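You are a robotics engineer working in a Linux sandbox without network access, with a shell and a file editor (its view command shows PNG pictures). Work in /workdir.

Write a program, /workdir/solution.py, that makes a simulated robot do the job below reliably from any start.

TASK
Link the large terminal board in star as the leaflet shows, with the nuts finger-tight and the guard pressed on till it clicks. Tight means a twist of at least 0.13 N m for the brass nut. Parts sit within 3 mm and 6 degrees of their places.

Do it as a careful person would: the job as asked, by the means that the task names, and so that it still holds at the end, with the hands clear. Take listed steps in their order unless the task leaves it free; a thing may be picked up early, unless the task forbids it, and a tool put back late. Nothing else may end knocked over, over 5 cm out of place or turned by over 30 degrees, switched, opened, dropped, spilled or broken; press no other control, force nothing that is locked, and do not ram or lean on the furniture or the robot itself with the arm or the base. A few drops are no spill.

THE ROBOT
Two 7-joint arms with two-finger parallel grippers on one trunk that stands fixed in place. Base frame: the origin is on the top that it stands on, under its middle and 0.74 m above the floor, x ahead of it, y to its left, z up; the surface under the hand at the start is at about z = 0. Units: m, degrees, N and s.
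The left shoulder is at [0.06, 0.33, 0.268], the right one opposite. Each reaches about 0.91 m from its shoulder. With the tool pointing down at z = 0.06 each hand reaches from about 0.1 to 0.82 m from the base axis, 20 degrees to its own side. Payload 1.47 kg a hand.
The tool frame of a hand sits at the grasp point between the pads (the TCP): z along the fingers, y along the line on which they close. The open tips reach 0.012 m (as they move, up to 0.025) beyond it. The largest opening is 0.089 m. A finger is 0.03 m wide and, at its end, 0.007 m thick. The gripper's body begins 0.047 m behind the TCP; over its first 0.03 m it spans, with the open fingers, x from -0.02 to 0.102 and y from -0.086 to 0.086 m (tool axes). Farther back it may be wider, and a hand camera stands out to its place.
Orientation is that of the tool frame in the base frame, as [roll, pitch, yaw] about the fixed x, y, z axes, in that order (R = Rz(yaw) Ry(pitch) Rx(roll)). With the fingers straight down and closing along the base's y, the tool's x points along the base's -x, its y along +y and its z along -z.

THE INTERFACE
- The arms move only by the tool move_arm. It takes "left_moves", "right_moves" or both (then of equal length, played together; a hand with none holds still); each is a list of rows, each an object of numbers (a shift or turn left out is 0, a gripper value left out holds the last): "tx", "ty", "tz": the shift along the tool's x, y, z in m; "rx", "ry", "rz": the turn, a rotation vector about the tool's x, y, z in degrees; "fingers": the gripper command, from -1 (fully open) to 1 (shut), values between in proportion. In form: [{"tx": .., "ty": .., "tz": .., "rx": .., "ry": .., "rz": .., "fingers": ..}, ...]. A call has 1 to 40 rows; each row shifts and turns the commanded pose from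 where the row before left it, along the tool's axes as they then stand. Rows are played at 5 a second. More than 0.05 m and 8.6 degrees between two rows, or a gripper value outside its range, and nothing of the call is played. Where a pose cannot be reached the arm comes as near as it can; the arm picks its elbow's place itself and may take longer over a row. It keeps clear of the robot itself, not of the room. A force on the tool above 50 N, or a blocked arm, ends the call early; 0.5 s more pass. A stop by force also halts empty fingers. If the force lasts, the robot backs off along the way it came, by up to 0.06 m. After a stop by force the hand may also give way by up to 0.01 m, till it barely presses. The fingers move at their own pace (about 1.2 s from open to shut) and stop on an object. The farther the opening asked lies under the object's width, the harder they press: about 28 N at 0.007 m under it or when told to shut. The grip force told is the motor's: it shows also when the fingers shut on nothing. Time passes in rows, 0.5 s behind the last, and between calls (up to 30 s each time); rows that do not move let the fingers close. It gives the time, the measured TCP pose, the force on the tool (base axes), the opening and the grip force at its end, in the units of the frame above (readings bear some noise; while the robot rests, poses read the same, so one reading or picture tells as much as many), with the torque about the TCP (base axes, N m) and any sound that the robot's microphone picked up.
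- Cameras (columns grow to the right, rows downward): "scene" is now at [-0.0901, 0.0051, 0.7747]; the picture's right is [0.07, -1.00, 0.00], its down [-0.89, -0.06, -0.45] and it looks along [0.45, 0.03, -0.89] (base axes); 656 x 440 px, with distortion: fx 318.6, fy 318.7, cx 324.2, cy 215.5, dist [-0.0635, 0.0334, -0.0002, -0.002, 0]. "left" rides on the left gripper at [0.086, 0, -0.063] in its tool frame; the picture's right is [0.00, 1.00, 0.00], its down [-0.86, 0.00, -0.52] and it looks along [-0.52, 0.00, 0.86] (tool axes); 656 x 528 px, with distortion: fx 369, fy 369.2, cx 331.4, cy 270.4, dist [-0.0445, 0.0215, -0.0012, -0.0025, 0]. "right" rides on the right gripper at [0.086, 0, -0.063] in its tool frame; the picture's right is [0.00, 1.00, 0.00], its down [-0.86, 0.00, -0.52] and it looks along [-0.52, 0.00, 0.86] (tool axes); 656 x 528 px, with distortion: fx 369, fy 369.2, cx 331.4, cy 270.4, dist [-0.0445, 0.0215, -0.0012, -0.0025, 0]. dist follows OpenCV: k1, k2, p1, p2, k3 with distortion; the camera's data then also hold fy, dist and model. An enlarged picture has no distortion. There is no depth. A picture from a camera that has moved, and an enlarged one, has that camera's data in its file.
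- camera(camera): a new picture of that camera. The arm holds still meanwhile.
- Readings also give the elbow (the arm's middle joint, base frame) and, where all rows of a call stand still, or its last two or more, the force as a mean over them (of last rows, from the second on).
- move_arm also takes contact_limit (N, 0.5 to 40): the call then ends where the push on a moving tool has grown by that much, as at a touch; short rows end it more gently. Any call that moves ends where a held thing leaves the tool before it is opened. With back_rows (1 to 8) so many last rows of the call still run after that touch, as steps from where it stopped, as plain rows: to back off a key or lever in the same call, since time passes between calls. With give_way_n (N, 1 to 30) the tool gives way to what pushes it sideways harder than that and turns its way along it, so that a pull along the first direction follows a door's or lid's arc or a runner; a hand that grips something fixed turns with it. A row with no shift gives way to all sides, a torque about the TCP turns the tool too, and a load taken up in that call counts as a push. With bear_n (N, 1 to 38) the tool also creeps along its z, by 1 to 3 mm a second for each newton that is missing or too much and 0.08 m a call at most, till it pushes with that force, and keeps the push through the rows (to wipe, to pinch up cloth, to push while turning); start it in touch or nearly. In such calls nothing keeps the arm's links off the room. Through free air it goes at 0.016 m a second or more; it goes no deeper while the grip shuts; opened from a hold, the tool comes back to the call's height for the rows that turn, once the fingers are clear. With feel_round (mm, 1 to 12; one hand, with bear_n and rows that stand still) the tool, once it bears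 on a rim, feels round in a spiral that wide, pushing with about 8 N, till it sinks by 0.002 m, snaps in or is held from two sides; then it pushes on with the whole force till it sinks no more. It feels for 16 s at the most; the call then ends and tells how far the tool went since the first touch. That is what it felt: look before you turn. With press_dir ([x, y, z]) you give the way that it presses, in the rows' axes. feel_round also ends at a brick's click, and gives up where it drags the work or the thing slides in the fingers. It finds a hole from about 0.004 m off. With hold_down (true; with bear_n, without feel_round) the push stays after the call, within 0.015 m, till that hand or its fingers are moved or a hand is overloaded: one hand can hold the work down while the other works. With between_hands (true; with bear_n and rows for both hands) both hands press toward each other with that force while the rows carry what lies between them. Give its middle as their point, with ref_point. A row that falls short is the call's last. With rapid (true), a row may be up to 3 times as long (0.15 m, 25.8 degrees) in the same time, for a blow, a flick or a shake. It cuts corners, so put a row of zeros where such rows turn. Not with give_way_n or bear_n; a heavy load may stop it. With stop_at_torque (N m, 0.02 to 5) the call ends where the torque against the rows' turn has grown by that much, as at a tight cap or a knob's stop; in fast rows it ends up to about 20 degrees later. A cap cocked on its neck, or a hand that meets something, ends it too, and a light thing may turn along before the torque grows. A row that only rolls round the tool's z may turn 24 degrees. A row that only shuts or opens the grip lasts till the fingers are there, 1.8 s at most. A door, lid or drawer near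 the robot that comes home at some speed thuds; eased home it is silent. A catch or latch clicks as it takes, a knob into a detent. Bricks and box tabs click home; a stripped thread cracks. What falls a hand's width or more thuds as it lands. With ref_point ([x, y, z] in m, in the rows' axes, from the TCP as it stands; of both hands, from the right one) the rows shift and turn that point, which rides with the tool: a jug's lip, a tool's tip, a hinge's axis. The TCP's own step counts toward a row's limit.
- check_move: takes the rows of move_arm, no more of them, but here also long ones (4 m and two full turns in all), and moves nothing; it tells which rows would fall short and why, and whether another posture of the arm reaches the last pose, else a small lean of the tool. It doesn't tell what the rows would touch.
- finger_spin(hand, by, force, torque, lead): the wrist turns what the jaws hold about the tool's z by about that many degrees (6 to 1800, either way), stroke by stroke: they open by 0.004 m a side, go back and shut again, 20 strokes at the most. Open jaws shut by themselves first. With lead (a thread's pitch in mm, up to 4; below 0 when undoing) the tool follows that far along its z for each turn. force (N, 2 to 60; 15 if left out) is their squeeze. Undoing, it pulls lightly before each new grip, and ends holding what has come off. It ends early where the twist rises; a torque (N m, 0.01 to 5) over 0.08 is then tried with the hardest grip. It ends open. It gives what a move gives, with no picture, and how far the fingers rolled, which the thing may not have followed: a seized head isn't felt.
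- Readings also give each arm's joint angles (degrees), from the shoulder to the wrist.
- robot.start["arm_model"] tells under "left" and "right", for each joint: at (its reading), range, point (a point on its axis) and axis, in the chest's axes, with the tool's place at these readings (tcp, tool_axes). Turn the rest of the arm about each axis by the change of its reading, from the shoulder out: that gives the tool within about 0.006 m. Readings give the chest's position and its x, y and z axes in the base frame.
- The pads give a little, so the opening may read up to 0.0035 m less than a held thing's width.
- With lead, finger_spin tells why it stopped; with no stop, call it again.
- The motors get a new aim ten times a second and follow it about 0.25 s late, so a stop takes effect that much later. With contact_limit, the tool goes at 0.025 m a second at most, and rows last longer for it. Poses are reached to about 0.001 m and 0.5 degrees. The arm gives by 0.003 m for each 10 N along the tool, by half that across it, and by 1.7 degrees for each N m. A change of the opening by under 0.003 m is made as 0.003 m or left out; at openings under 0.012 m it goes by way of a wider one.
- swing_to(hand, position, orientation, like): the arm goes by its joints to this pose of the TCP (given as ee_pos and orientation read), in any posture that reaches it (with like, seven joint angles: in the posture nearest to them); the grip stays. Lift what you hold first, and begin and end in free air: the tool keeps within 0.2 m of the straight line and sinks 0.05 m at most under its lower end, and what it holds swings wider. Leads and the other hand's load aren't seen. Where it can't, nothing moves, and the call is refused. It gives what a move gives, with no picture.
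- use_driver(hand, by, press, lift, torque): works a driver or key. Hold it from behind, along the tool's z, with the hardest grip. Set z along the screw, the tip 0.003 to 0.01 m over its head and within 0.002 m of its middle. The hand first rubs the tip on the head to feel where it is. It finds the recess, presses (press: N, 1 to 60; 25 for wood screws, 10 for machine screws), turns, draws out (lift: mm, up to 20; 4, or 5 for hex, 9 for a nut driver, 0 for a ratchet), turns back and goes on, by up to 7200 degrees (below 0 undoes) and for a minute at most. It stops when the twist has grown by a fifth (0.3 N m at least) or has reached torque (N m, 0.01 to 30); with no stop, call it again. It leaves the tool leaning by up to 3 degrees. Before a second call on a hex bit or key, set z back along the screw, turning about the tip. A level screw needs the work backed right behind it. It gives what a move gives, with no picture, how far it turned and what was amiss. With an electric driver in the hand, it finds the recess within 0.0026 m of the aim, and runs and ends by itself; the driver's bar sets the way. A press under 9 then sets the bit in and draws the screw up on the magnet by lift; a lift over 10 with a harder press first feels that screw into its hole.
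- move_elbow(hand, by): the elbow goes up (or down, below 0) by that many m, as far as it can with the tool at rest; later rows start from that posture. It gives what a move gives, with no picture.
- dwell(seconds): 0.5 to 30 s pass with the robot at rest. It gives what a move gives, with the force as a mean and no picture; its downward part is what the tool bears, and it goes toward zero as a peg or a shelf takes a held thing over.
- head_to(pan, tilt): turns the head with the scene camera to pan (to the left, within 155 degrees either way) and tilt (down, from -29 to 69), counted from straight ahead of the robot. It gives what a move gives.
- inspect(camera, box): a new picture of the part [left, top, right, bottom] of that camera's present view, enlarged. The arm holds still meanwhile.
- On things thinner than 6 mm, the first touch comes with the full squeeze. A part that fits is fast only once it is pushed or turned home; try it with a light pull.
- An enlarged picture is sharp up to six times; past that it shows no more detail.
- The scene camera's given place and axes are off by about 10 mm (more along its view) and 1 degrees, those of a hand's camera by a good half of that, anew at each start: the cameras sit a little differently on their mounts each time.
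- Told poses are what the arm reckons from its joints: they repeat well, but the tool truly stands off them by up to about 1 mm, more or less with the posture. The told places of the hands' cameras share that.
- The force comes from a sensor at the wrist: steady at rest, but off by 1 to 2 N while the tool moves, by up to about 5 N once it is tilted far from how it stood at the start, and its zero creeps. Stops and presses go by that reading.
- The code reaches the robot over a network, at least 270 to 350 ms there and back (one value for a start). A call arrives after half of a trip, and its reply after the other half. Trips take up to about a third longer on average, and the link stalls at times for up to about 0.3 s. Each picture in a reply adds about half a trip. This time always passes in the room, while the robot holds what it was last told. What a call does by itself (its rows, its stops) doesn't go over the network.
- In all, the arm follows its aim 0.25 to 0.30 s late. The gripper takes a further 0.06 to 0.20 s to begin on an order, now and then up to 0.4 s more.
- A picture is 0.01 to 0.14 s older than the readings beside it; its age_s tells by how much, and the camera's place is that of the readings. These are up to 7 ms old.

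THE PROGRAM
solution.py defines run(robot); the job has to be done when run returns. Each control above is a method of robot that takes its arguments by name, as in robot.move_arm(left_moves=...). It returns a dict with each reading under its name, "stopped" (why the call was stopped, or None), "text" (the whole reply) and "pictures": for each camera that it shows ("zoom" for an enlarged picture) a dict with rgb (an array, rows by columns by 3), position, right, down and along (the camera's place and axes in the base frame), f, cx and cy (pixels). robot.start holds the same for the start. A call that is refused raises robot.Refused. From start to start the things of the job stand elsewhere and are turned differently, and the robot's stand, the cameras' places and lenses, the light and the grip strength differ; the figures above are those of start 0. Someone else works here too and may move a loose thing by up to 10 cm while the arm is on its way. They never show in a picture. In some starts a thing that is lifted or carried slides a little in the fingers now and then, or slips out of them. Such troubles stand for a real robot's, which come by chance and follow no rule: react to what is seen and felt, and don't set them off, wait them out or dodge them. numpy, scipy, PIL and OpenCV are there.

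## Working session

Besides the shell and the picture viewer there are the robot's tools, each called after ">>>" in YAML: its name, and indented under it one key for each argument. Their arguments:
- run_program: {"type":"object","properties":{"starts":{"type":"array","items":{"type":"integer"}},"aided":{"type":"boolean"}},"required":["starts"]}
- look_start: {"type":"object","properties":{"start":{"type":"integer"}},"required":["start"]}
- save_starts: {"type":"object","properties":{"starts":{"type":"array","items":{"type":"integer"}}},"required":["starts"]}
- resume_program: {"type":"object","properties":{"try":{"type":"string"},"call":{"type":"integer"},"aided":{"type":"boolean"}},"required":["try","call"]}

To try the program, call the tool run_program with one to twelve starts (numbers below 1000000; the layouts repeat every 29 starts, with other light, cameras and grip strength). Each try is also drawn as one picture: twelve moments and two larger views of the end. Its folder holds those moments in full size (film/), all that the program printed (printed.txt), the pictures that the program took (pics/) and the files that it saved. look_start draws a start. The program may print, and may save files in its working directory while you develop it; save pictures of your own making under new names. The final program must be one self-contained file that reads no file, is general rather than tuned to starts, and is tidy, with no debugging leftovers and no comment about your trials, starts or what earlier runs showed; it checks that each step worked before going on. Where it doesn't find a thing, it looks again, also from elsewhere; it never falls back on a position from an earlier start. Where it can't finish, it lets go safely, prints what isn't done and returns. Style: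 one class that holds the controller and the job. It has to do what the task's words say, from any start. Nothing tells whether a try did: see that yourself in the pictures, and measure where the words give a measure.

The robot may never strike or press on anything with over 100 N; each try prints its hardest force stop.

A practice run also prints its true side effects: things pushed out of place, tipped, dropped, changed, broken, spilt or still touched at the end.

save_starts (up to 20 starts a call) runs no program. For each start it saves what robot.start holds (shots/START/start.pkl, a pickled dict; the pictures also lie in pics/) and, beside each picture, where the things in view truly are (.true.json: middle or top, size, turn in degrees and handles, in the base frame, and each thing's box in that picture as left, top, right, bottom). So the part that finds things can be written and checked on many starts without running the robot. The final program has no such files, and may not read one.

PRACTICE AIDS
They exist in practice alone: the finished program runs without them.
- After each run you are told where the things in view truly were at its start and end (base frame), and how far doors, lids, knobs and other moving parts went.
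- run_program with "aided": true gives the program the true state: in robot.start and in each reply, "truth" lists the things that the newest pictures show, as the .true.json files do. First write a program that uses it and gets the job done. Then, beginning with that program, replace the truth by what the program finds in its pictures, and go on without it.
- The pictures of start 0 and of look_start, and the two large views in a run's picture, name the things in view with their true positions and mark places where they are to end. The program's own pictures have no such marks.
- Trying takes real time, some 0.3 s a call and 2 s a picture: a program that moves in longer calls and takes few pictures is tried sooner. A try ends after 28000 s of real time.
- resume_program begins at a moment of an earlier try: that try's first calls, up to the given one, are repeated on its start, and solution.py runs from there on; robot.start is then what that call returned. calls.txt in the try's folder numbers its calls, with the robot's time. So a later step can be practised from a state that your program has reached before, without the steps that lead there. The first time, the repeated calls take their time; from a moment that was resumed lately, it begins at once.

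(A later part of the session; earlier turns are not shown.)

```bash
cd /workdir; cat src/30_vision.py
```

```text
    # -------------------------------------------------------------------- vision

    def look(self, camera, box=None):
        """A view: an undistorted picture with its lens and the told pose of its camera."""
        if box is None:
            picture = self.robot.camera(camera=camera)["pictures"][camera]
        else:
            picture = self.robot.inspect(camera=camera, box=box)["pictures"]["zoom"]
        lens = np.array([[picture["f"], 0, picture["cx"]], [0, picture.get("fy", picture["f"]), picture["cy"]], [0, 0, 1]])
        rgb = np.ascontiguousarray(picture["rgb"], np.uint8)
        if "dist" in picture:
            rgb = cv2.undistort(rgb, lens, np.array(picture["dist"], float))
        return dict(camera=camera, rgb=rgb.astype(np.float32), lens=lens, told=self.told_eye(picture))

    @staticmethod
    def told_eye(picture):
        eye = np.eye(4)
        eye[:3, :3] = Rotation.from_matrix(np.array([picture["right"], picture["down"], picture["along"]]).T).as_matrix()
        eye[:3, 3] = 1000 * np.array(picture["position"])
        return eye

    def eye(self, view):
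        return view["told"] @ self.mount_error[view["camera"]]

    def project(self, view, points):
        seen = self.apply(np.linalg.inv(self.eye(view)), points) @ view["lens"].T
        return seen[..., :2] / np.maximum(seen[..., 2:], 1e-3)

    def on_level(self, view, pixel, z):
        """The point at a height that a pixel looks at."""
        eye = self.eye(view)
        ray = eye[:3, :3] @ np.linalg.solve(view["lens"], [*pixel, 1.0])
        return eye[:3, 3] + ray * (z - eye[2, 3]) / ray[2]

    def scale(self, view, point):
        """Pixels per mm at a point."""
        return view["lens"][0, 0] / max(self.apply(np.linalg.inv(self.eye(view)), point)[2], 1.0)

    def enlarge(self, view, point, radius):
        """An enlarged view of the surroundings of a point; the view itself if that gains little."""
        height, width = view["rgb"].shape[:2]
        half = np.array([width / height, 1]) * max(radius * self.scale(view, point), height / 12)
        if half[1] > height / 2.8:
            return view
        middle = np.clip(self.project(view, point), half, [width, height] - half)
        return self.look(view["camera"], [int(round(v)) for v in (*middle - half, *middle + half)])

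    @staticmethod
    def sample(image, pixels):
        pixels = np.asarray(pixels, np.float32)
        return cv2.remap(image, pixels[..., 0], pixels[..., 1], cv2.INTER_LINEAR, borderMode=cv2.BORDER_REPLICATE)

    def flatten(self, view, frame, half_x, half_y, pixel):
        """The plane z = 0 of a frame as a picture with x up and y to the left, its points, and what of it is in view."""
        xs, ys = (np.arange(round(half / pixel), -round(half / pixel) - 1, -1) * pixel for half in (half_x, half_y))
        points = self.apply(frame, np.stack(np.broadcast_arrays(xs[:, None], ys[None], 0.0), axis=-1))
        pixels = self.project(view, points)
        return self.sample(view["rgb"], pixels), points, self.in_picture(view, pixels)

    @staticmethod
    def in_picture(view, pixels):
        return ((pixels > 2) & (pixels < np.array(view["rgb"].shape[1::-1]) - 3)).all(axis=-1)

    @staticmethod
    def chroma(rgb):
        """Redness and yellowness, which shadows change little."""
        red, green, blue = np.moveaxis(rgb, -1, 0)
        return np.stack([red - green, (red + green) / 2 - blue], axis=-1) / (red + green + blue + 30)[..., None]

    @staticmethod
    def tint(chroma, hue):
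        """How strongly colours point along a hue."""
        along = chroma @ np.array([np.cos(np.radians(hue)), np.sin(np.radians(hue))], np.float32)
        across = chroma @ np.array([-np.sin(np.radians(hue)), np.cos(np.radians(hue))], np.float32)
        return np.clip(along - 1.5 * np.abs(across), 0, 0.16)

    def hidden_by(self, view, solids):
        """A mask of the pixels that boxes, each given with its frame, cover."""
        mask = np.zeros(view["rgb"].shape[:2], np.uint8)
        for frame, bounds in solids:
            points = self.apply(frame, self.box_points(bounds, 40))
            points = points[self.apply(np.linalg.inv(self.eye(view)), points)[:, 2] > 20]
            if len(points) > 2:
                cv2.fillConvexPoly(mask, cv2.convexHull(self.project(view, points).astype(np.int32)), 1)
        return mask

    # -------------------------------------------------------- board and leaflet

    def find_board(self, view):
        """The board's rough pose, by the blue box around its brown block; None if it is not in view."""
        pixel = 4.0
        rgb, points, seen = self.flatten(view, self.pose(400, 0, 36), 420, 600, pixel)
        chroma = self.chroma(rgb)
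        chroma -= np.median(chroma[seen], axis=0)
        colour = np.clip(chroma.sum(axis=-1), -0.2, 0.1) * seen
        x, y = np.meshgrid(*[np.arange(36, -37, -1) * pixel] * 2, indexing="ij")
        best = (0.5, None)
        for yaw in range(-90, 90, 3):
            local = self.apply(self.pose(yaw=-yaw), np.stack([x, y, 0 * x], axis=-1))
            block, box = ((np.abs(local[..., :2]) < half).all(axis=-1) for half in ((53, 70), (79, 97)))
            fit = cv2.matchTemplate(colour, (1.6 * block - box).astype(np.float32), cv2.TM_CCOEFF_NORMED)
            _, score, _, (column, row) = cv2.minMaxLoc(fit)
            if score > best[0]:
                best = (score, self.pose(*points[row + 36, column + 36, :2], yaw=yaw))
        return best[1]

    def find_leaflet(self, view):
        """The frame of the leaflet's sheet, by the pattern of its drawings; None if it is not in view."""
        pixel = 5.0
        z, y = np.meshgrid(np.arange(300, -1, -pixel), np.arange(205, -206, -pixel), indexing="ij")
        ink = sum(dark * ((abs(y - y0) < wide) & (abs(z - z0) < high)) for y0, z0, wide, high, dark in LEAFLET_INK)
        grey = np.log(cv2.GaussianBlur(view["rgb"].sum(axis=-1), (0, 0), 1) + 30)
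        strip = np.stack(np.broadcast_arrays(0.0, np.arange(650, -651, -pixel), z[:, :1]), axis=-1)
        best = (0.45, None)
        for ahead, yaw in itertools.product(range(60, 460, 8), range(-36, 37, 3)):
            frame = self.pose(*self.board[:2, 3], yaw=yaw) @ self.pose(ahead, pitch=LEAFLET_LEAN)
            shown = self.sample(grey, self.project(view, self.apply(frame, strip)))
            _, score, _, (column, _) = cv2.minMaxLoc(cv2.matchTemplate(shown, -ink.astype(np.float32), cv2.TM_CCOEFF_NORMED))
            if score > best[0]:
                best = (score, frame @ self.pose(y=650 - 205 - column * pixel))
        return best[1]

    def make_marks(self):
        """The board's labels and lid screw holes: place in the board frame, picture from above, colour weights."""
        marks, fine = [], 20
        for text, (x, y) in LABELS.items():
            canvas = np.zeros((int(9.25 * fine), int(18.25 * fine)), np.uint8)
            for character, shift in zip(text, (-2.9, LETTER_WIDTH[text[0]] / 2 - 0.1)):
                lines = [np.int32((np.array(line) + (9.125 + shift, 4.625)) * fine) for line in STROKES[character]]
                cv2.polylines(canvas, lines, False, 255, int(1.25 * fine))
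            marks.append(((x, y, BLOCK_TOP), canvas, (0, 0.5, 0.5)))
        for hole in LID_HOLES:
            canvas = np.full((int(10.25 * fine),) * 2, 255, np.uint8)
            marks.append((hole, cv2.circle(canvas, (len(canvas) // 2,) * 2, int(2.7 * fine), 0, -1), (0, 0.3, 0.7)))
        shrink = 1 / (fine * MARK_PIXEL)
        return [(np.array(place, float), cv2.GaussianBlur(cv2.resize(canvas, None, None, shrink, shrink, cv2.INTER_AREA)
                                                          .astype(np.float32), (0, 0), 1), np.float32(weights))
                for place, canvas, weights in marks]

    def sight_marks(self, view, board, reach):
        """The marks that a view shows within a reach of their places: board points and pixels."""
        maps = []
        for place, template, weights in self.marks:
            half = reach + (np.array(template.shape) // 2) * MARK_PIXEL
            rgb, _, seen = self.flatten(view, board @ self.pose(*place), *half, MARK_PIXEL)
            fit = cv2.matchTemplate(rgb @ weights, template, cv2.TM_CCOEFF_NORMED)
            whole = cv2.matchTemplate(np.float32(~seen), np.ones_like(template), cv2.TM_CCORR) < 0.1 * template.size
            maps.append(np.maximum(fit, 0) * whole)
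        slack = np.ones((int(2 * min(reach, 5) / MARK_PIXEL) + 1,) * 2, np.uint8)
        votes = cv2.blur(sum(cv2.dilate(fit, slack) ** 4 for fit in maps), (9, 9))
        near = cv2.dilate(np.uint8(votes == votes.max()), slack) if reach > 5 else 1
        places, pixels = [], []
        for (place, _, _), fit in zip(self.marks, maps):
            _, score, _, (column, row) = cv2.minMaxLoc(fit * near)
            if score > 0.72 and 0 < row < len(fit) - 1 and 0 < column < len(fit) - 1:
                peak = [row + self.vertex(*fit[row - 1:row + 2, column]), column + self.vertex(*fit[row, column - 1:column + 2])]
                shift = (len(fit) // 2 - np.array(peak)) * MARK_PIXEL
                places.append(place)
                pixels.append(self.project(view, self.apply(board, place + [*shift, 0])))
        return np.reshape(places, (-1, 3)), np.reshape(pixels, (-1, 2))

    @staticmethod
    def vertex(before, peak, after):
        """Where between its neighbours the top of a sampled peak lies."""
        return np.clip((after - before) / np.maximum(2 * (2 * peak - before - after), 1e-6), -0.5, 0.5)

    def adjust(self, sightings, board_spread, mount_spread=(1e-3,) * 6):
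        """Fits the board's pose and the camera's seat on its hand to sighted marks; gives the typical miss in pixels."""
        if not any(len(places) for _, places, _ in sightings):
            return np.inf
        camera, board = sightings[0][0]["camera"], self.board
        spread = np.r_[board_spread, mount_spread]
        mount = self.mount_error[camera]

        def misses(change):
            self.board = board @ self.pose(*change[:4])
            self.mount_error[camera] = mount @ self.pose(*change[4:])
            return np.concatenate([(self.project(view, self.apply(self.board, places)) - pixels).ravel()
                                   for view, places, pixels in sightings])

        result = least_squares(lambda u: np.r_[misses(u * spread), 0.5 * u], np.zeros(10), loss="soft_l1", f_scale=0.7)
        return np.median(np.abs(misses(result.x * spread)))

    # ----------------------------------------------------------------- the parts

    def make_shapes(self):
        """For each kind of part its wire model."""
        def ring(radius, z, x=0.0, count=24):
            angles = np.linspace(0, 2 * np.pi, count + 1)
            return np.c_[x + radius * np.cos(angles), radius * np.sin(angles), np.full(count + 1, z)]

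        guard = self.box_points((-60.3, 60.3, -15.5, 15.5, -15.5, 15.5))
        barrier = np.vstack([self.box_points((-20, 20, -2, 2, -24, 19)), self.box_points((-15, 15, -2, 2, -24, 24))])
        return {
            "link": self.wire_model([ring(11, z, x) for z in (-1.5, 1.5) for x in (-45, 45)],
                                    [ring(5.35, z, x, 16) for z in (-1.5, 1.5) for x in (-45, 0, 45)]),
            "nut": self.wire_model([ring(8.4, -5), ring(8.4, 5), ring(9.8, -4, count=6), ring(9.8, 4, count=6)],
                                   [ring(radius, z) for z in (-5, 5) for radius in (8.4, 6.35)]),
            "barrier": self.wire_model([barrier], barrier[[[1, 3], [9, 11], [13, 15], [5, 7]]]),
            "guard": self.wire_model([guard], [guard[[1, 3, 7, 5, 1]]]),
        }

    @staticmethod
    def wire_model(corners, lines):
        """Points on the edges of a convex body and on lines on its top or bottom, each with a second point a little
        farther along its edge and with the normals of the faces on its two sides (for a line, one and none)."""
        hull = ConvexHull(np.vstack(corners))
        faces = hull.equations[:, :3]
        edges = [(*hull.points[np.delete(hull.simplices[i], k)], faces[i], faces[j])
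                 for i, row in enumerate(hull.neighbors) for k, j in enumerate(row) if i < j and faces[i] @ faces[j] < 0.9999]
        edges += [(a, b, (0, 0, np.sign(a[2])), (0, 0, 0)) for line in lines for a, b in zip(line, line[1:])]
        dots = []
        for a, b, *normals in edges:
            length = np.linalg.norm(b - a)
            count = max(1, round(np.sqrt(length) * 1.6))
            dots += [(a + (b - a) * share, a + (b - a) * (share + 0.1 / length), *normals) for share in (np.arange(count) + 0.5) / count]
        return np.array(dots)

    @staticmethod
    def showing(wires, eye):
        """Which points of a wire model lie on its outline or on a line that faces an eye, given in the part's frame."""
        facing = np.einsum("pfk,...k->...pf", wires[:, 2:], eye) > np.einsum("pfk,pk->pf", wires[:, 2:], wires[:, 0])
        return facing[..., 0] != facing[..., 1]

    def edge_pixels(self, view, pairs):
        """Where pairs of points on edges lie in the picture, and the edges' normals there."""
        pixels, onward = np.moveaxis(self.project(view, pairs), -2, 0)
        along = onward - pixels
        return pixels, along[..., ::-1] * (1, -1) / np.linalg.norm(along, axis=-1, keepdims=True)

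    def edge_pairs(self, view, kind, pose, resting):
        """The pairs of points of a part's wire model that a view should show."""
        wires = self.shapes[kind]
        shown = self.showing(wires, (np.linalg.inv(pose) @ self.eye(view))[:3, 3])
        if resting and "sunk" in PARTS[kind] and pose[2, 2] > 0.9:
            shown &= wires[:, 0, 2] > PARTS[kind]["sunk"] - PARTS[kind]["size"][2] / 2
        return wires[shown, :2]

    def features(self, rgb):
        light = np.log(rgb.sum(axis=-1, keepdims=True) + 60)
        return cv2.GaussianBlur(np.dstack([7 * self.chroma(rgb), light]), (0, 0), 0.8)

    def contrast(self, features, pixels, normals):
        return np.linalg.norm(self.sample(features, pixels + normals) - self.sample(features, pixels - normals), axis=-1)

    def scan(self, view, kind, pose, resting, axes, step):
        """The few best poses out of a grid round a pose; axes gives the values for x, y, z, yaw, pitch and roll."""
        grid = np.array(list(itertools.product(*axes)), float)
        pairs = self.edge_pairs(view, kind, pose, resting)
        normals = np.float32(self.edge_pixels(view, self.apply(pose, pairs))[1])
        shrink = min(1.0, 1.6 / (step * self.scale(view, pose[:3, 3])))
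        features = self.features(cv2.resize(view["rgb"], None, None, shrink, shrink, cv2.INTER_AREA))
        turns = Rotation.from_euler("ZYX", grid[:, 3:], degrees=True).as_matrix()
        pixels = self.project(view, self.apply(pose, pairs[:, 0] @ turns.transpose(0, 2, 1) + grid[:, None, :3]))
        pixels = (pixels + 0.5) * shrink - 0.5
        contrast = self.contrast(features, pixels, normals)
        score, best = (contrast / (contrast + 0.25)).mean(axis=1), []
        for _ in range(3):
            best.append(pose @ self.pose(*grid[score.argmax()]))
            score[np.linalg.norm(pixels - pixels[score.argmax()], axis=-1).mean(axis=1) < 1.5] = -1
        return best

    def seek_edges(self, view, kind, pose, resting, reach):
        """Seeks a part's edges near where a pose puts them. Gives how clearly each shows, and a function that tells
        for any pose how far each is missed, in half reaches."""
        if "features" not in view:
            view["features"] = self.features(view["rgb"])
        pairs = self.edge_pairs(view, kind, pose, resting)
        pixels, normals = self.edge_pixels(view, self.apply(pose, pairs))
        width = max(reach * self.scale(view, pose[:3, 3]), 0.9)
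        offsets = np.arange(-np.ceil(2 * width) - 1, np.ceil(2 * width) + 1.5)
        line = pixels[:, None] + normals[:, None] * offsets[:, None]
        contrast = self.contrast(view["features"], line, normals[:, None]) * self.in_picture(view, line)
        middle = contrast[:, 1:-1]
        peaks = (middle >= contrast[:, :-2]) & (middle >= contrast[:, 2:])
        merit = peaks * middle / (middle + 0.25) * np.exp(-0.5 * (offsets[1:-1] / width) ** 2)
        index, rows = merit.argmax(axis=1) + 1, np.arange(len(pairs))
        found = offsets[index] + self.vertex(*(contrast[rows, index + i] for i in (-1, 0, 1)))
        weight = np.clip(contrast[rows, index] / 0.08 - 0.5, 0, 1) * peaks.any(axis=1)

        def misses(other):
            shift = self.project(view, self.apply(other, pairs[:, 0])) - pixels
            return weight * ((shift * normals).sum(axis=1) - found) * 2 / width

        return weight, misses

    def refine(self, views, kind, pose, resting, spread, reach):
        """Draws a part's pose onto the edges in views. Gives the share of its edges that show there, and the pose."""
        spread, unknown, moved = np.array(spread, float), np.zeros(6), pose
        for width in np.geomspace(reach, 0.25, 4):
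            weights, measures = zip(*[self.seek_edges(view, kind, moved, resting, width) for view in views])

            def misses(u):
                trial = pose @ self.pose(*u * spread)
                return np.concatenate([measure(trial) for measure in measures])

            def tempered(u):
                miss = misses(u)
                return np.r_[np.sign(miss) * np.sqrt(np.log1p(miss ** 2)), 0.7 * u]

            unknown = least_squares(tempered, unknown, max_nfev=8).x
            moved = pose @ self.pose(*unknown * spread)
        return float(np.mean(np.concatenate(weights) * np.exp(-0.25 * misses(unknown) ** 2))), moved

    def spot(self, view, kind, solids):
        """Points on the bench, outside of given solids, that have a part's colour; the likeliest first."""
        part, pixel = PARTS[kind], 2.0
        frame = self.pose(self.board[0, 3] + 30, 0, part["waits"][0])
        rgb, points, seen = self.flatten(view, frame, 400, 620, pixel)
        chroma = self.chroma(rgb)
        ground = cv2.medianBlur(np.uint8(np.clip(np.dstack([chroma, chroma[..., 0]]) * 400 + 128, 0, 255)), 61)
        free = seen & (points[..., 0] > -30) & (self.sample(self.hidden_by(view, solids), self.project(view, points)) == 0)
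        tint = self.tint(chroma - (ground[..., :2] - np.float32(127.5)) / 400, part["hue"]) * free
        strength = cv2.GaussianBlur(tint, (0, 0), max(part["size"]) / 4.5 / pixel)
        peaks = np.argwhere((strength == cv2.dilate(strength, np.ones((9, 9), np.uint8))) & (strength > 0.012))
        return [points[row, column] for row, column in sorted(peaks, key=lambda p: -strength[tuple(p)])]

    def settle(self, view, kind, rough):
        """Fits an upright part to a view's edges near a rough pose. Gives the share of its edges that show, and its pose."""
        length = max(PARTS[kind]["size"])
        step = 0.4 + length / 110
        shifts, turns = np.arange(-4, 5) * step, np.arange(-5, 6) * min(6, 115 * step / length)
        along = np.arange(-10, 11) * step if length > 100 else shifts
        starts = self.scan(view, kind, rough, True, (along, shifts, [0], turns, [0], [0]), step)
        return max((self.refine([view], kind, start, True, (5, 5, 0, 10, 0, 0), step) for start in starts), key=lambda fit: fit[0])

    def match(self, view, kind, point):
        """How well an upright part's colour and edges fit the view near a point (0 to 1), and its pose."""
        part = PARTS[kind]
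        length, scale = max(part["size"]), self.scale(view, point)
        shrink = min(1.0, 70 / (length * scale))
        chroma = self.chroma(cv2.resize(view["rgb"], None, None, shrink, shrink, cv2.INTER_AREA))
        tint = np.pad(self.tint(chroma - np.median(chroma, axis=(0, 1)), part["hue"]), 1)
        half, reach = int(0.8 * length * scale * shrink), int((0.3 * length + 4) * scale * shrink)
        fits = []
        for z in part["waits"]:
            pixel, tried = self.project(view, point), []
            for _ in range(2):
                centre, tried = self.on_level(view, pixel, z), []
                window = cv2.getRectSubPix(tint, (2 * (half + reach) + 1,) * 2, tuple((pixel + 0.5) * shrink + 0.5))
                for yaw in range(0, part["period"], 5):
                    corners = self.apply(self.pose(*centre, yaw), self.shapes[kind][:, 0])
                    corners[:, 2] = np.maximum(corners[:, 2], corners[:, 2].min() + part.get("sunk", 0))
                    outline = cv2.convexHull(np.int32(((self.project(view, corners) - pixel) * shrink + half) * 16))
                    shape = cv2.fillConvexPoly(np.zeros((2 * half + 1,) * 2, np.float32), outline, 1, cv2.LINE_8, 4)
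                    _, score, _, place = cv2.minMaxLoc(cv2.matchTemplate(window, shape, cv2.TM_CCOEFF_NORMED))
                    tried.append((score, yaw, pixel + (np.array(place) - reach) / shrink))
                score, yaw, pixel = max(tried, key=lambda entry: entry[0])
            share, pose = self.settle(view, kind, self.pose(*self.on_level(view, pixel, z), yaw))
            fits.append((share * min(1.0, max(score, 0) / 0.65) ** 2, pose))
        return max(fits, key=lambda fit: fit[0])
```

```bash
cd /workdir; grep -n -E "screw_home|spin_nut|seen_at|finger_spin" runs/027_start226/log.txt | cut -c1-420; cat runs/027_start226/printed.txt | tail -30
```

```text
86:< seen_at link = [-0.5 -0.4  3.6 -0.1  2.1 -0.8] q 0.56 (0.2s)
117:> screw_home [22.5 45.  52.   0.   0.   0. ] [ 22.5  45.   61.  120.    0.    0. ]
120:  #92 t257 finger_spin l [1080.0] {'lead': 1.5, 'torque': 0.2} [332.7  -4.4  76.3 -62.4   0.1   0.2] F [ 0.  -0.2  0.4] g26.4 ['fingers rolled: 1080.0', 'strokes: 7']
121:  #93 t314 finger_spin l [1080.0] {'lead': 1.5, 'torque': 0.2} [332.9  -3.8  72.4  57.2  -0.4  -0. ] F [ 0.  -0.3  0.2] g26.4 ['fingers rolled: 579.0', 'strokes: 6', 'stopped: it turns too hard, or the strokes slip, at about 0.17 N m']
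122:< spin_nut = [1659.00, False]  (0.2s)
128:< seen_at nut = [ 0.1  0.4  1.4 17.1  0.5 -0.3] q 0.94 (0.2s)
132:  #101 t365 finger_spin l [1080.0] {'lead': 1.5, 'torque': 0.2} [332.9  -4.5  72.7 104.3  -0.3   0.4] F [-0.2 -0.3  0.3] g26.4 ['fingers rolled: 433.0', 'strokes: 5', 'stopped: the twist at the wrist rose to the torque asked for']
133:< spin_nut = [433.00, True]  (0.1s)
139:< seen_at nut = [-0.2  0.4 -0.4 43.5  0.  -0.3] q 0.94 (0.2s)
140:< screw_home = True  (0.6s)
171:> screw_home [22.5  0.  52.   0.   0.   0. ] [ 22.5   0.   61.  120.    0.    0. ]
174:  #126 t470 finger_spin l [1080.0] {'lead': 1.5, 'torque': 0.2} [333.8 -49.9  76.5 -61.4  -0.7   0.2] F [ 0.1 -0.1  0.1] g26.4 ['fingers rolled: 1080.0', 'strokes: 7']
175:  #127 t538 finger_spin l [1080.0] {'lead': 1.5, 'torque': 0.2} [332.2 -48.8  72.  -40.5  -0.9  -0.1] F [ 0.5 -0.2  0.2] g26.4 ['fingers rolled: 699.0', 'strokes: 8']
176:  #128 t593 finger_spin l [1080.0] {'lead': 1.5, 'torque': 0.2} [332.9 -48.6  72.6  35.4   0.   -0.8] F [0. 0. 0.] g29.0 ['fingers rolled: 257.0', 'strokes: 7', 'stopped: the twist at the wrist rose to the torque asked for']
177:< spin_nut = [2036.00, True]  (0.3s)
183:< seen_at nut = [ 0.4  0.4 -0.7 34.   0.2 -0.1] q 0.90 (0.2s)
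184:< screw_home = True  (0.5s)
215:> screw_home [ 22.5 -45.   52.    0.    0.    0. ] [ 22.5 -45.   61.  120.    0.    0. ]
218:  #153 t692 finger_spin l [1080.0] {'lead': 1.5, 'torque': 0.2} [332.  -94.   76.4 -61.    0.7   0.6] F [ 0.2  0.1 -0.2] g26.4 ['fingers rolled: 1080.0', 'strokes: 7']
219:  #154 t750 finger_spin l [1080.0] {'lead': 1.5, 'torque': 0.2} [333.  -94.1  72.   54.   -1.2   0.1] F [ 0.   0.1 -0.2] g26.4 ['fingers rolled: 579.0', 'strokes: 6', 'stopped: the twist at the wrist rose to the torque asked for']
220:< spin_nut = [1659.00, True]  (0.2s)
226:< seen_at nut = [ 0.2  0.5  1.1 14.3  0.5 -0.3] q 0.87 (0.2s)
227:< screw_home = True  (0.3s)
274:< seen_at barrier = [ 0.1 -0.   0.8 -0.4 -0.3  0.5] q 0.89 (0.1s)
317:< seen_at barrier = [ 0.2 -0.1  0.4 -0.8 -0.2  0.6] q 0.88 (0.1s)
357:< seen_at guard = [ 0.2  0.3  1.3 -0.7 -0.7  1.2] q 0.71 (0.1s)
The board is linked in star.
t 916.5 calls 242 astray []
```

```bash
cd /workdir; sed -n 55,232p runs/027_start226/log.txt | cut -c1-330; ls runs/027_start226 runs/027_start226/film
```

```text
  #50 t121 swing_to l []  [ 127.3  601.2  359.7 -104.1    0.     0.2] F [0.  0.  0.2] g88.8 
  #51 t126 move_arm l [19]  [314.2 211.9 359.3 154.9  -0.1   0. ] F [0.2 0.1 0.3] g88.8 
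< plan_grasp link =  left cost 16 gap 34 grip 0 [292.1 159.6  34.  179.6   0.    0. ] (1.3s)
  #53 t129 move_arm l [10]  [291.8 140.2 108.7 179.9  -0.2   0. ] F [0.2 0.1 0.5] g88.8 
  #54 camera {'camera': 'left'}
< match link = [0.80, [290.  160.9  17.5  -0.2   0.    0. ]] err [-0.   0.9 -0.5] yaw -0.2 tilt 0 (0.4s)
< settle link = [0.80, [290.  160.9  17.5  -0.2   0.    0. ]] err [-0.   0.9 -0.5] yaw -0.2 tilt 0 (0.1s)
< plan_grasp link =  left cost 15 gap 34 grip 0 [290.  160.9  34.  179.8   0.    0. ] (1.2s)
  #56 t134 move_arm l [1]  [290.5 161.  109.4 179.8   0.    0.2] F [-0.1 -0.3  0.4] g33.7 
  #57 t137 move_arm l [3] {'contact_limit': 8} [289.4 160.8  54.  179.8  -0.   -0.3] F [0.  0.1 0.3] g33.7 
  #58 t139 move_arm l [4] {'contact_limit': 8} [290.6 160.5  34.3 179.8  -0.1   0.2] F [ 0.2 -0.2  0.3] g33.7 
  #59 t140 move_arm l [1]  [290.7 160.5  34.5 179.8  -0.1   0.2] F [0.2 0.  0.3] g21.5 
  #60 t142 move_arm l [3] {'contact_limit': 20} [290.3 161.5  56.6 179.8  -0.1   0.2] F [ 0.2  0.  -0.5] g21.5 
< take link = True  (0.0s)
< pick = None  (7.3s)
> carry [22.5  0.  50.5 90.   0.   0. ]
  #63 t148 move_arm l [22]  [332.5 -52.8 109.5  89.3  -0.1  -0.2] F [ 0.1  0.1 -0.2] g21.5 
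  #64 t150 move_arm l [1] {'contact_limit': 5} [333.  -50.6  95.4  89.8  -0.2  -0.2] F [ 0.1 -0.1 -0.3] g21.5 
< carry = [22.5  0.  50.5 90.   0.   0. ]  (0.1s)
> insert [22.5  0.  50.5 90.   0.   0. ]
  #65 camera {'camera': 'left'}
< fix_board = None board [309.6 -48.6  -0.4  -0.3   0.    0. ] mount [4.  1.  3.1 0.2 0.6 0.1] (0.0s)
< check_hold = None moved [-0. -0.  0. -0.  0.  0.] err [ 0.1  1.1 -0.4] yaw -0.2 tilt 0 (1.5s)
  #66 t153 move_arm l [2] {'contact_limit': 8} [331.6 -49.7  84.5  89.9  -0.2   0.3] F [-0.1  0.  -0.3] g21.5 
  #67 t155 move_arm l [4] {'contact_limit': 4} [332.8 -49.2  64.9  89.8  -0.2  -0.2] F [ 0.   0.  -0.3] g21.5 
< insert = True  (1.6s)
  #68 t157 move_arm l [1]  [332.9 -49.2  65.1  89.8  -0.2  -0.2] F [ 0.1 -0.1  0.3] g30.4 
  #69 t158 move_arm l [3]  [332.9 -49.3 149.7  89.8   0.1  -0.1] F [0.1 0.  0. ] g30.4 
  #70 t160 move_arm l [1]  [332.8 -49.4 149.5  89.8   0.    0. ] F [ 0.2 -0.2  0. ] g88.8 
  #71 camera {'camera': 'left'}
< fix_board = None board [309.6 -48.7  -0.5  -0.3   0.    0. ] mount [4.  1.  3.1 0.2 0.6 0.1] (0.0s)
< seen_at link = [-0.5 -0.4  3.6 -0.1  2.1 -0.8] q 0.56 (0.2s)
< fit = None [('link', [0.333, -0.05, 0.046], -90.0, 0)] (9.1s)
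> fit nut [22.5 45.  52.   0.   0.   0. ]
> pick nut [22.5 45.  61.   0.   0.   0. ]
< plan_grasp nut =  left cost 4 gap 29 grip 0 [489.9  62.   27.  107.9   0.    0. ] (2.6s)
  #73 t167 move_arm l [10]  [509.9  67.9 102.5 107.9   0.1   0.3] F [0.  0.  0.2] g88.8 
  #74 camera {'camera': 'left'}
  #75 inspect {'camera': 'left', 'box': [304, 206, 414, 295]}
< match nut = [0.84, [487.2  64.7   5.   46.7   0.    0. ]] err [-0.8  0.7  0. ] yaw -0.3 tilt 0 (0.1s)
< settle nut = [0.30, [487.9  62.7   5.   46.7   0.    0. ]] err [-0.1 -1.3  0. ] yaw -0.3 tilt 0 (0.1s)
< plan_grasp nut =  left cost 2 gap 29 grip 0 [487.2  64.7  27.  106.7   0.    0. ] (2.2s)
  #77 t172 move_arm l [1]  [486.4  64.6 102.4 106.5  -0.1  -0.5] F [0.3 0.1 0.3] g29.0 
  #78 t175 move_arm l [3] {'contact_limit': 8} [487.3  64.   46.7 106.7   0.    0.1] F [0.3 0.  0.5] g29.0 
  #79 t177 move_arm l [4] {'contact_limit': 8} [487.9  65.4  27.  106.7   0.    0.1] F [0.1 0.  0.4] g29.0 
  #80 t179 move_arm l [1]  [487.8  65.4  27.2 106.7   0.    0.1] F [0.  0.  0.5] g17.2 
  #81 t181 move_arm l [3] {'contact_limit': 20} [487.6  65.4  49.1 106.7   0.    0.1] F [0.3 0.  0. ] g17.2 
< take nut = True  (0.0s)
< pick = None  (5.1s)
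> carry [22.5 45.  61.   0.   0.   0. ]
  #83 t184 move_arm l [8]  [331.7  -3.8 111.6 119.8   0.1  -0.1] F [ 0.2 -0.3  0.3] g17.2 
  #84 t185 move_arm l [1] {'contact_limit': 5} [332.4  -3.5 104.3 119.7   0.1  -0.2] F [0.2 0.  0.1] g17.2 
< carry = [ 22.5  45.   61.  120.    0.    0. ]  (0.1s)
> insert [ 22.5  45.   61.  120.    0.    0. ]
  #85 camera {'camera': 'left'}
< fix_board = None board [309.3 -48.8  -0.2  -0.3   0.    0. ] mount [4.  1.  3.1 0.2 0.6 0.1] (0.0s)
  #86 inspect {'camera': 'left', 'box': [235, 297, 394, 425]}
< check_hold = None moved [ 0.  0.  0. -0.  0.  0.] err [-0.3  1.1  0.3] yaw 0.7 tilt 0 (1.2s)
  #87 t188 move_arm l [2] {'contact_limit': 8} [331.6  -3.7  93.7 119.7  -0.2   0.3] F [0.1 0.1 0. ] g17.2 
  #88 t190 move_arm l [3] {'contact_limit': 4} [331.8  -3.1  82.8 119.8   0.   -0.1] F [ 0.  -0.1  0.8] g17.2 ["stopped in row 3 (left hand): the force on the tool changed by as much as was asked; the commanded pose now lies on the row's line, as far along as the tool got"]
< insert = True  (1.2s)
  #89 t192 move_arm l [1]  [331.8  -3.   82.8 119.8   0.   -0.1] F [ 0.3 -0.1  0.4] g26.4 
> screw_home [22.5 45.  52.   0.   0.   0. ] [ 22.5  45.   61.  120.    0.    0. ]
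  #90 t193 move_arm l [2] {'contact_limit': 8} [332.   -4.1  83.  119.8   0.   -0.1] F [ 0.3 -0.1  0.4] g26.4 
  #91 t194 move_arm l [2] {'contact_limit': 5} [331.8  -4.1  83.8 119.8   0.   -0.1] F [0.2 0.  0.1] g26.4 
  #92 t257 finger_spin l [1080.0] {'lead': 1.5, 'torque': 0.2} [332.7  -4.4  76.3 -62.4   0.1   0.2] F [ 0.  -0.2  0.4] g26.4 ['fingers rolled: 1080.0', 'strokes: 7']
  #93 t314 finger_spin l [1080.0] {'lead': 1.5, 'torque': 0.2} [332.9  -3.8  72.4  57.2  -0.4  -0. ] F [ 0.  -0.3  0.2] g26.4 ['fingers rolled: 579.0', 'strokes: 6', 'stopped: it turns too hard, or the strokes slip, at about 0.17 N m']
< spin_nut = [1659.00, False]  (0.2s)
  #94 t316 move_arm l [3]  [332.9  -3.4 149.7  57.2  -0.4  -0. ] F [ 0.1 -0.2  0.1] g26.4 
  #95 t318 move_arm l [1]  [332.7  -3.9 149.7  57.2  -0.4  -0. ] F [ 0.1 -0.3  0.3] g88.8 
  #96 camera {'camera': 'left'}
< fix_board = None board [309.7 -48.8  -0.3  -0.2   0.    0. ] mount [4.  1.  3.1 0.2 0.6 0.1] (0.0s)
  #97 inspect {'camera': 'left', 'box': [264, 203, 375, 292]}
< seen_at nut = [ 0.1  0.4  1.4 17.1  0.5 -0.3] q 0.94 (0.2s)
  #98 t322 move_arm l [10]  [333.   -3.5 150.  137.2  -0.1  -0.3] F [ 0.2 -0.2  0.3] g25.7 
  #99 t326 move_arm l [3] {'contact_limit': 8} [331.7  -4.3  92.1 136.5   0.2   0.1] F [ 0.1 -0.5  0.4] g26.1 
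  #100 t327 move_arm l [3] {'contact_limit': 5} [332.7  -3.1  75.9 137.   -0.2   0.4] F [ 0.1 -0.5  0.3] g25.7 
  #101 t365 finger_spin l [1080.0] {'lead': 1.5, 'torque': 0.2} [332.9  -4.5  72.7 104.3  -0.3   0.4] F [-0.2 -0.3  0.3] g26.4 ['fingers rolled: 433.0', 'strokes: 5', 'stopped: the twist at the wrist rose to the torque asked for']
< spin_nut = [433.00, True]  (0.1s)
  #102 t366 move_arm l [3]  [332.6  -4.5 149.9 104.3  -0.3   0.4] F [-0.2 -0.3  0.2] g26.4 
  #103 t368 move_arm l [1]  [332.8  -4.7 149.8 104.3  -0.3   0.4] F [-0.3 -0.4  0.4] g88.8 
  #104 camera {'camera': 'left'}
< fix_board = None board [309.5 -49.2  -0.   -0.3   0.    0. ] mount [4.  1.  3.1 0.2 0.6 0.1] (0.0s)
  #105 inspect {'camera': 'left', 'box': [263, 204, 373, 293]}
< seen_at nut = [-0.2  0.4 -0.4 43.5  0.  -0.3] q 0.94 (0.2s)
< screw_home = True  (0.6s)
< fit = None [('nut', [0.533, 0.055, 0.005], -170.0, 0), ('nut', [0.333, -0.005, 0.052], -76.0, 0), ('nut', [0.297, 0.291, 0.005], 101.0, 0)] (7.0s)
> fit nut [22.5  0.  52.   0.   0.   0. ]
> pick nut [22.5  0.  61.   0.   0.   0. ]
< plan_grasp nut =  left cost 10 gap 29 grip 0 [534.7  52.4  27.    9.3   0.    0. ] (2.9s)
  #107 t377 move_arm l [15]  [538.   32.4 101.9   9.3   0.2   0.1] F [-0.8 -0.1  0.6] g88.8 
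  #108 camera {'camera': 'left'}
  #109 inspect {'camera': 'left', 'box': [304, 207, 415, 296]}
< match nut = [0.89, [532.8  55.6   5.    9.9   0.    0. ]] err [-0.2  0.6 -0. ] yaw -0.1 tilt 0 (0.2s)
< settle nut = [0.91, [532.8  55.6   5.   10.4   0.    0. ]] err [-0.2  0.6  0. ] yaw 0.4 tilt 0 (0.1s)
< plan_grasp nut =  left cost 6 gap 29 grip 0 [532.8  55.6  27.    9.9   0.    0. ] (2.4s)
  #111 t382 move_arm l [1]  [532.6  56.6 101.9  10.3  -0.2   0.1] F [-0.1 -0.3  0.3] g28.7 
  #112 t386 move_arm l [3] {'contact_limit': 8} [532.2  55.3  47.    9.7   0.   -0.3] F [-0.3 -0.2  0.5] g28.7 
  #113 t387 move_arm l [4] {'contact_limit': 8} [533.6  56.   27.3   9.7  -0.1   0.2] F [-0.3  0.   0.6] g28.7 
  #114 t389 move_arm l [1]  [533.6  56.   27.3   9.7  -0.2   0.2] F [-0.1  0.   0.7] g16.8 
  #115 t391 move_arm l [3] {'contact_limit': 20} [533.   55.5  49.3   9.7  -0.2   0.2] F [-0.3 -0.3  0.2] g16.8 
< take nut = True  (0.0s)
< pick = None  (5.7s)
> carry [22.5  0.  61.   0.   0.   0. ]
  #117 t396 move_arm l [17]  [332.2 -48.2 113.7 120.    0.1   0.2] F [-0.1 -0.2  0.2] g16.8 
  #118 t397 move_arm l [1] {'contact_limit': 5} [332.1 -48.9 103.7 119.9  -0.1   0.2] F [-0.2 -0.1  0.4] g16.8 
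< carry = [ 22.5   0.   61.  120.    0.    0. ]  (0.1s)
> insert [ 22.5   0.   61.  120.    0.    0. ]
  #119 camera {'camera': 'left'}
< fix_board = None board [309.6 -48.9   0.2  -0.3   0.    0. ] mount [4.  1.  3.1 0.2 0.6 0.1] (0.0s)
  #120 inspect {'camera': 'left', 'box': [234, 295, 393, 423]}
< check_hold = None moved [ 0.  0.  0.  0.  0. -0.] err [ 0.5  0.3 -0.6] yaw -0.1 tilt 0 (1.2s)
  #121 t401 move_arm l [2] {'contact_limit': 8} [331.7 -48.8  94.6 119.4  -0.5   0. ] F [-0.2 -0.4  0.1] g16.8 
  #122 t402 move_arm l [3] {'contact_limit': 4} [332.5 -49.   83.1 119.8   0.2  -0.2] F [ 0.1 -1.   0.9] g16.8 ["stopped in row 3 (left hand): the force on the tool changed by as much as was asked; the commanded pose now lies on the row's line, as far along as the tool got"]
< insert = True  (1.3s)
  #123 t404 move_arm l [1]  [331.6 -48.   83.4 119.8   0.2  -0.2] F [-0.1 -0.1  0.4] g26.4 
> screw_home [22.5  0.  52.   0.   0.   0. ] [ 22.5   0.   61.  120.    0.    0. ]
  #124 t405 move_arm l [2] {'contact_limit': 8} [332.4 -48.9  83.1 119.8  -0.1   0.3] F [-0.3 -0.2  0.5] g26.4 
  #125 t406 move_arm l [2] {'contact_limit': 5} [331.6 -49.   84.1 119.8   0.2  -0.2] F [-0.2 -0.2  0.1] g26.4 
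  #126 t470 finger_spin l [1080.0] {'lead': 1.5, 'torque': 0.2} [333.8 -49.9  76.5 -61.4  -0.7   0.2] F [ 0.1 -0.1  0.1] g26.4 ['fingers rolled: 1080.0', 'strokes: 7']
  #127 t538 finger_spin l [1080.0] {'lead': 1.5, 'torque': 0.2} [332.2 -48.8  72.  -40.5  -0.9  -0.1] F [ 0.5 -0.2  0.2] g26.4 ['fingers rolled: 699.0', 'strokes: 8']
  #128 t593 finger_spin l [1080.0] {'lead': 1.5, 'torque': 0.2} [332.9 -48.6  72.6  35.4   0.   -0.8] F [0. 0. 0.] g29.0 ['fingers rolled: 257.0', 'strokes: 7', 'stopped: the twist at the wrist rose to the torque asked for']
< spin_nut = [2036.00, True]  (0.3s)
  #129 t594 move_arm l [3]  [332.8 -48.4 150.3  35.4   0.   -0.9] F [ 0.  -0.2  0.1] g29.0 
  #130 t596 move_arm l [1]  [333.  -48.5 150.   35.4   0.1  -0.8] F [ 0.  -0.2 -0.2] g88.8 
  #131 camera {'camera': 'left'}
< fix_board = None board [309.9 -48.9  -0.3  -0.3   0.    0. ] mount [4.  1.  3.1 0.2 0.6 0.1] (0.0s)
  #132 inspect {'camera': 'left', 'box': [266, 203, 377, 292]}
< seen_at nut = [ 0.4  0.4 -0.7 34.   0.2 -0.1] q 0.90 (0.2s)
< screw_home = True  (0.5s)
< fit = None [('nut', [0.333, -0.05, 0.052], -86.0, 0), ('nut', [0.333, -0.005, 0.052], -76.0, 0), ('nut', [0.297, 0.291, 0.005], 101.0, 0)] (7.5s)
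> fit nut [ 22.5 -45.   52.    0.    0.    0. ]
> pick nut [ 22.5 -45.   61.    0.    0.    0. ]
< plan_grasp nut =  left cost 4 gap 29 grip 0 [300.  291.3  27.  100.9   0.    0. ] (1.1s)
  #134 t602 move_arm l [13]  [319.2 296.1 102.2 100.9   0.1   0.2] F [ 0.  -0.3  0.1] g88.8 
  #135 camera {'camera': 'left'}
  #136 inspect {'camera': 'left', 'box': [303, 205, 414, 295]}
< match nut = [0.85, [296.4 291.9   5.   41.1   0.    0. ]] err [-0.6  0.9  0. ] yaw 0.1 tilt 0 (0.1s)
< settle nut = [0.85, [296.4 291.9   5.   41.1   0.    0. ]] err [-0.6  0.9  0. ] yaw 0.1 tilt 0 (0.1s)
< plan_grasp nut =  left cost 3 gap 29 grip 0 [296.4 291.9  27.  101.1   0.    0. ] (1.0s)
  #138 t606 move_arm l [1]  [296.4 290.7 101.4 101.2  -0.2  -0.5] F [ 0.2 -0.3 -0.3] g28.7 
  #139 t610 move_arm l [3] {'contact_limit': 8} [296.3 292.1  47.2 101.2   0.1   0.1] F [-0.2 -0.3 -0.2] g28.7 
  #140 t612 move_arm l [4] {'contact_limit': 8} [296.4 291.9  26.7 100.7   0.1   0.1] F [ 0.  -0.3 -0.2] g28.7 
  #141 t613 move_arm l [1]  [296.5 291.8  26.8 100.7   0.1   0.1] F [ 0.1 -0.3  0.1] g16.8 
  #142 t615 move_arm l [3] {'contact_limit': 20} [296.3 292.1  48.6 100.7   0.1   0. ] F [-0.2 -0.3 -0.3] g16.8 
< take nut = True  (0.0s)
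< pick = None  (2.5s)
> carry [ 22.5 -45.   61.    0.    0.    0. ]
  #144 t619 move_arm l [15]  [334.  -94.3 111.  119.8   0.1  -0. ] F [ 0.  -0.1 -0.2] g16.8 
  #145 t620 move_arm l [1] {'contact_limit': 5} [332.  -93.9 103.6 119.8   0.    0. ] F [-0.2 -0.2 -0.2] g16.8 
< carry = [ 22.5 -45.   61.  120.    0.    0. ]  (0.1s)
> insert [ 22.5 -45.   61.  120.    0.    0. ]
  #146 camera {'camera': 'left'}
< fix_board = None board [309.8 -48.6  -0.2  -0.3   0.    0. ] mount [4.  1.  3.1 0.2 0.6 0.1] (0.0s)
  #147 inspect {'camera': 'left', 'box': [235, 299, 394, 427]}
< check_hold = None moved [ 0.  0. -0.  0.  0. -0.] err [-0.   1.2 -0.1] yaw -0.2 tilt 0 (1.1s)
  #148 t624 move_arm l [2] {'contact_limit': 8} [332.2 -94.5  93.5 119.8   0.1  -0. ] F [-0.2 -0.1 -0.2] g16.8 
  #149 t626 move_arm l [3] {'contact_limit': 4} [332.5 -94.4  82.6 119.8   0.2   0.1] F [ 0.8 -2.8 -0.2] g16.8 ["stopped in row 3 (left hand): the force on the tool changed by as much as was asked; the commanded pose now lies on the row's line, as far along as the tool got"]
< insert = True  (1.2s)
  #150 t627 move_arm l [1]  [332.8 -93.3  82.5 119.8   0.2   0.1] F [-0.2 -0.2 -0.1] g26.4 
> screw_home [ 22.5 -45.   52.    0.    0.    0. ] [ 22.5 -45.   61.  120.    0.    0. ]
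  #151 t628 move_arm l [2] {'contact_limit': 8} [331.6 -93.4  82.5 119.8   0.2   0.1] F [-0.1 -0.3  0. ] g26.4 
  #152 t630 move_arm l [2] {'contact_limit': 5} [331.9 -94.2  84.1 119.8  -0.2  -0.2] F [ 0.1 -0.2  0.2] g26.4 
  #153 t692 finger_spin l [1080.0] {'lead': 1.5, 'torque': 0.2} [332.  -94.   76.4 -61.    0.7   0.6] F [ 0.2  0.1 -0.2] g26.4 ['fingers rolled: 1080.0', 'strokes: 7']
  #154 t750 finger_spin l [1080.0] {'lead': 1.5, 'torque': 0.2} [333.  -94.1  72.   54.   -1.2   0.1] F [ 0.   0.1 -0.2] g26.4 ['fingers rolled: 579.0', 'strokes: 6', 'stopped: the twist at the wrist rose to the torque asked for']
< spin_nut = [1659.00, True]  (0.2s)
  #155 t751 move_arm l [3]  [332.7 -94.  149.7  54.1  -1.1   0. ] F [-0.2  0.2 -0.5] g26.4 
  #156 t754 move_arm l [1]  [332.8 -94.4 150.1  54.   -1.1   0.1] F [ 0.   0.3 -0.2] g88.8 
  #157 camera {'camera': 'left'}
< fix_board = None board [309.9 -49.1  -0.1  -0.3   0.    0. ] mount [4.  1.  3.1 0.2 0.6 0.1] (0.0s)
  #158 inspect {'camera': 'left', 'box': [264, 200, 375, 290]}
< seen_at nut = [ 0.2  0.5  1.1 14.3  0.5 -0.3] q 0.87 (0.2s)
< screw_home = True  (0.3s)
< fit = None [('nut', [0.333, -0.05, 0.052], -86.0, 0), ('nut', [0.333, -0.005, 0.052], -76.0, 0), ('nut', [0.333, -0.095, 0.054], -166.0, 0)] (4.1s)
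> fit barrier [-25.   22.5  60.    0.    0.    0. ]
> pick barrier [-25.   22.5  60.    0.    0.    0. ]
  #159 t764 move_arm l [39]  [ 125.1  601.4  360.4 -104.     0.     0.2] F [-0.4 -0.2  0. ] g88.8 
  #160 t768 swing_to l []  [ 159.   727.9  359.9 -103.7   -0.1    0.1] F [-0.2  0.2 -0.2] g88.8 
runs/027_start226:
calls.txt
film
film.png
log.txt
pics
printed.txt
solution.py

runs/027_start226/film:
00_0s.png
01_32s.png
02_47s.png
03_77s.png
04_103s.png
05_121s.png
06_157s.png
07_189s.png
08_386s.png
09_593s.png
10_750s.png
11_917s.png
```

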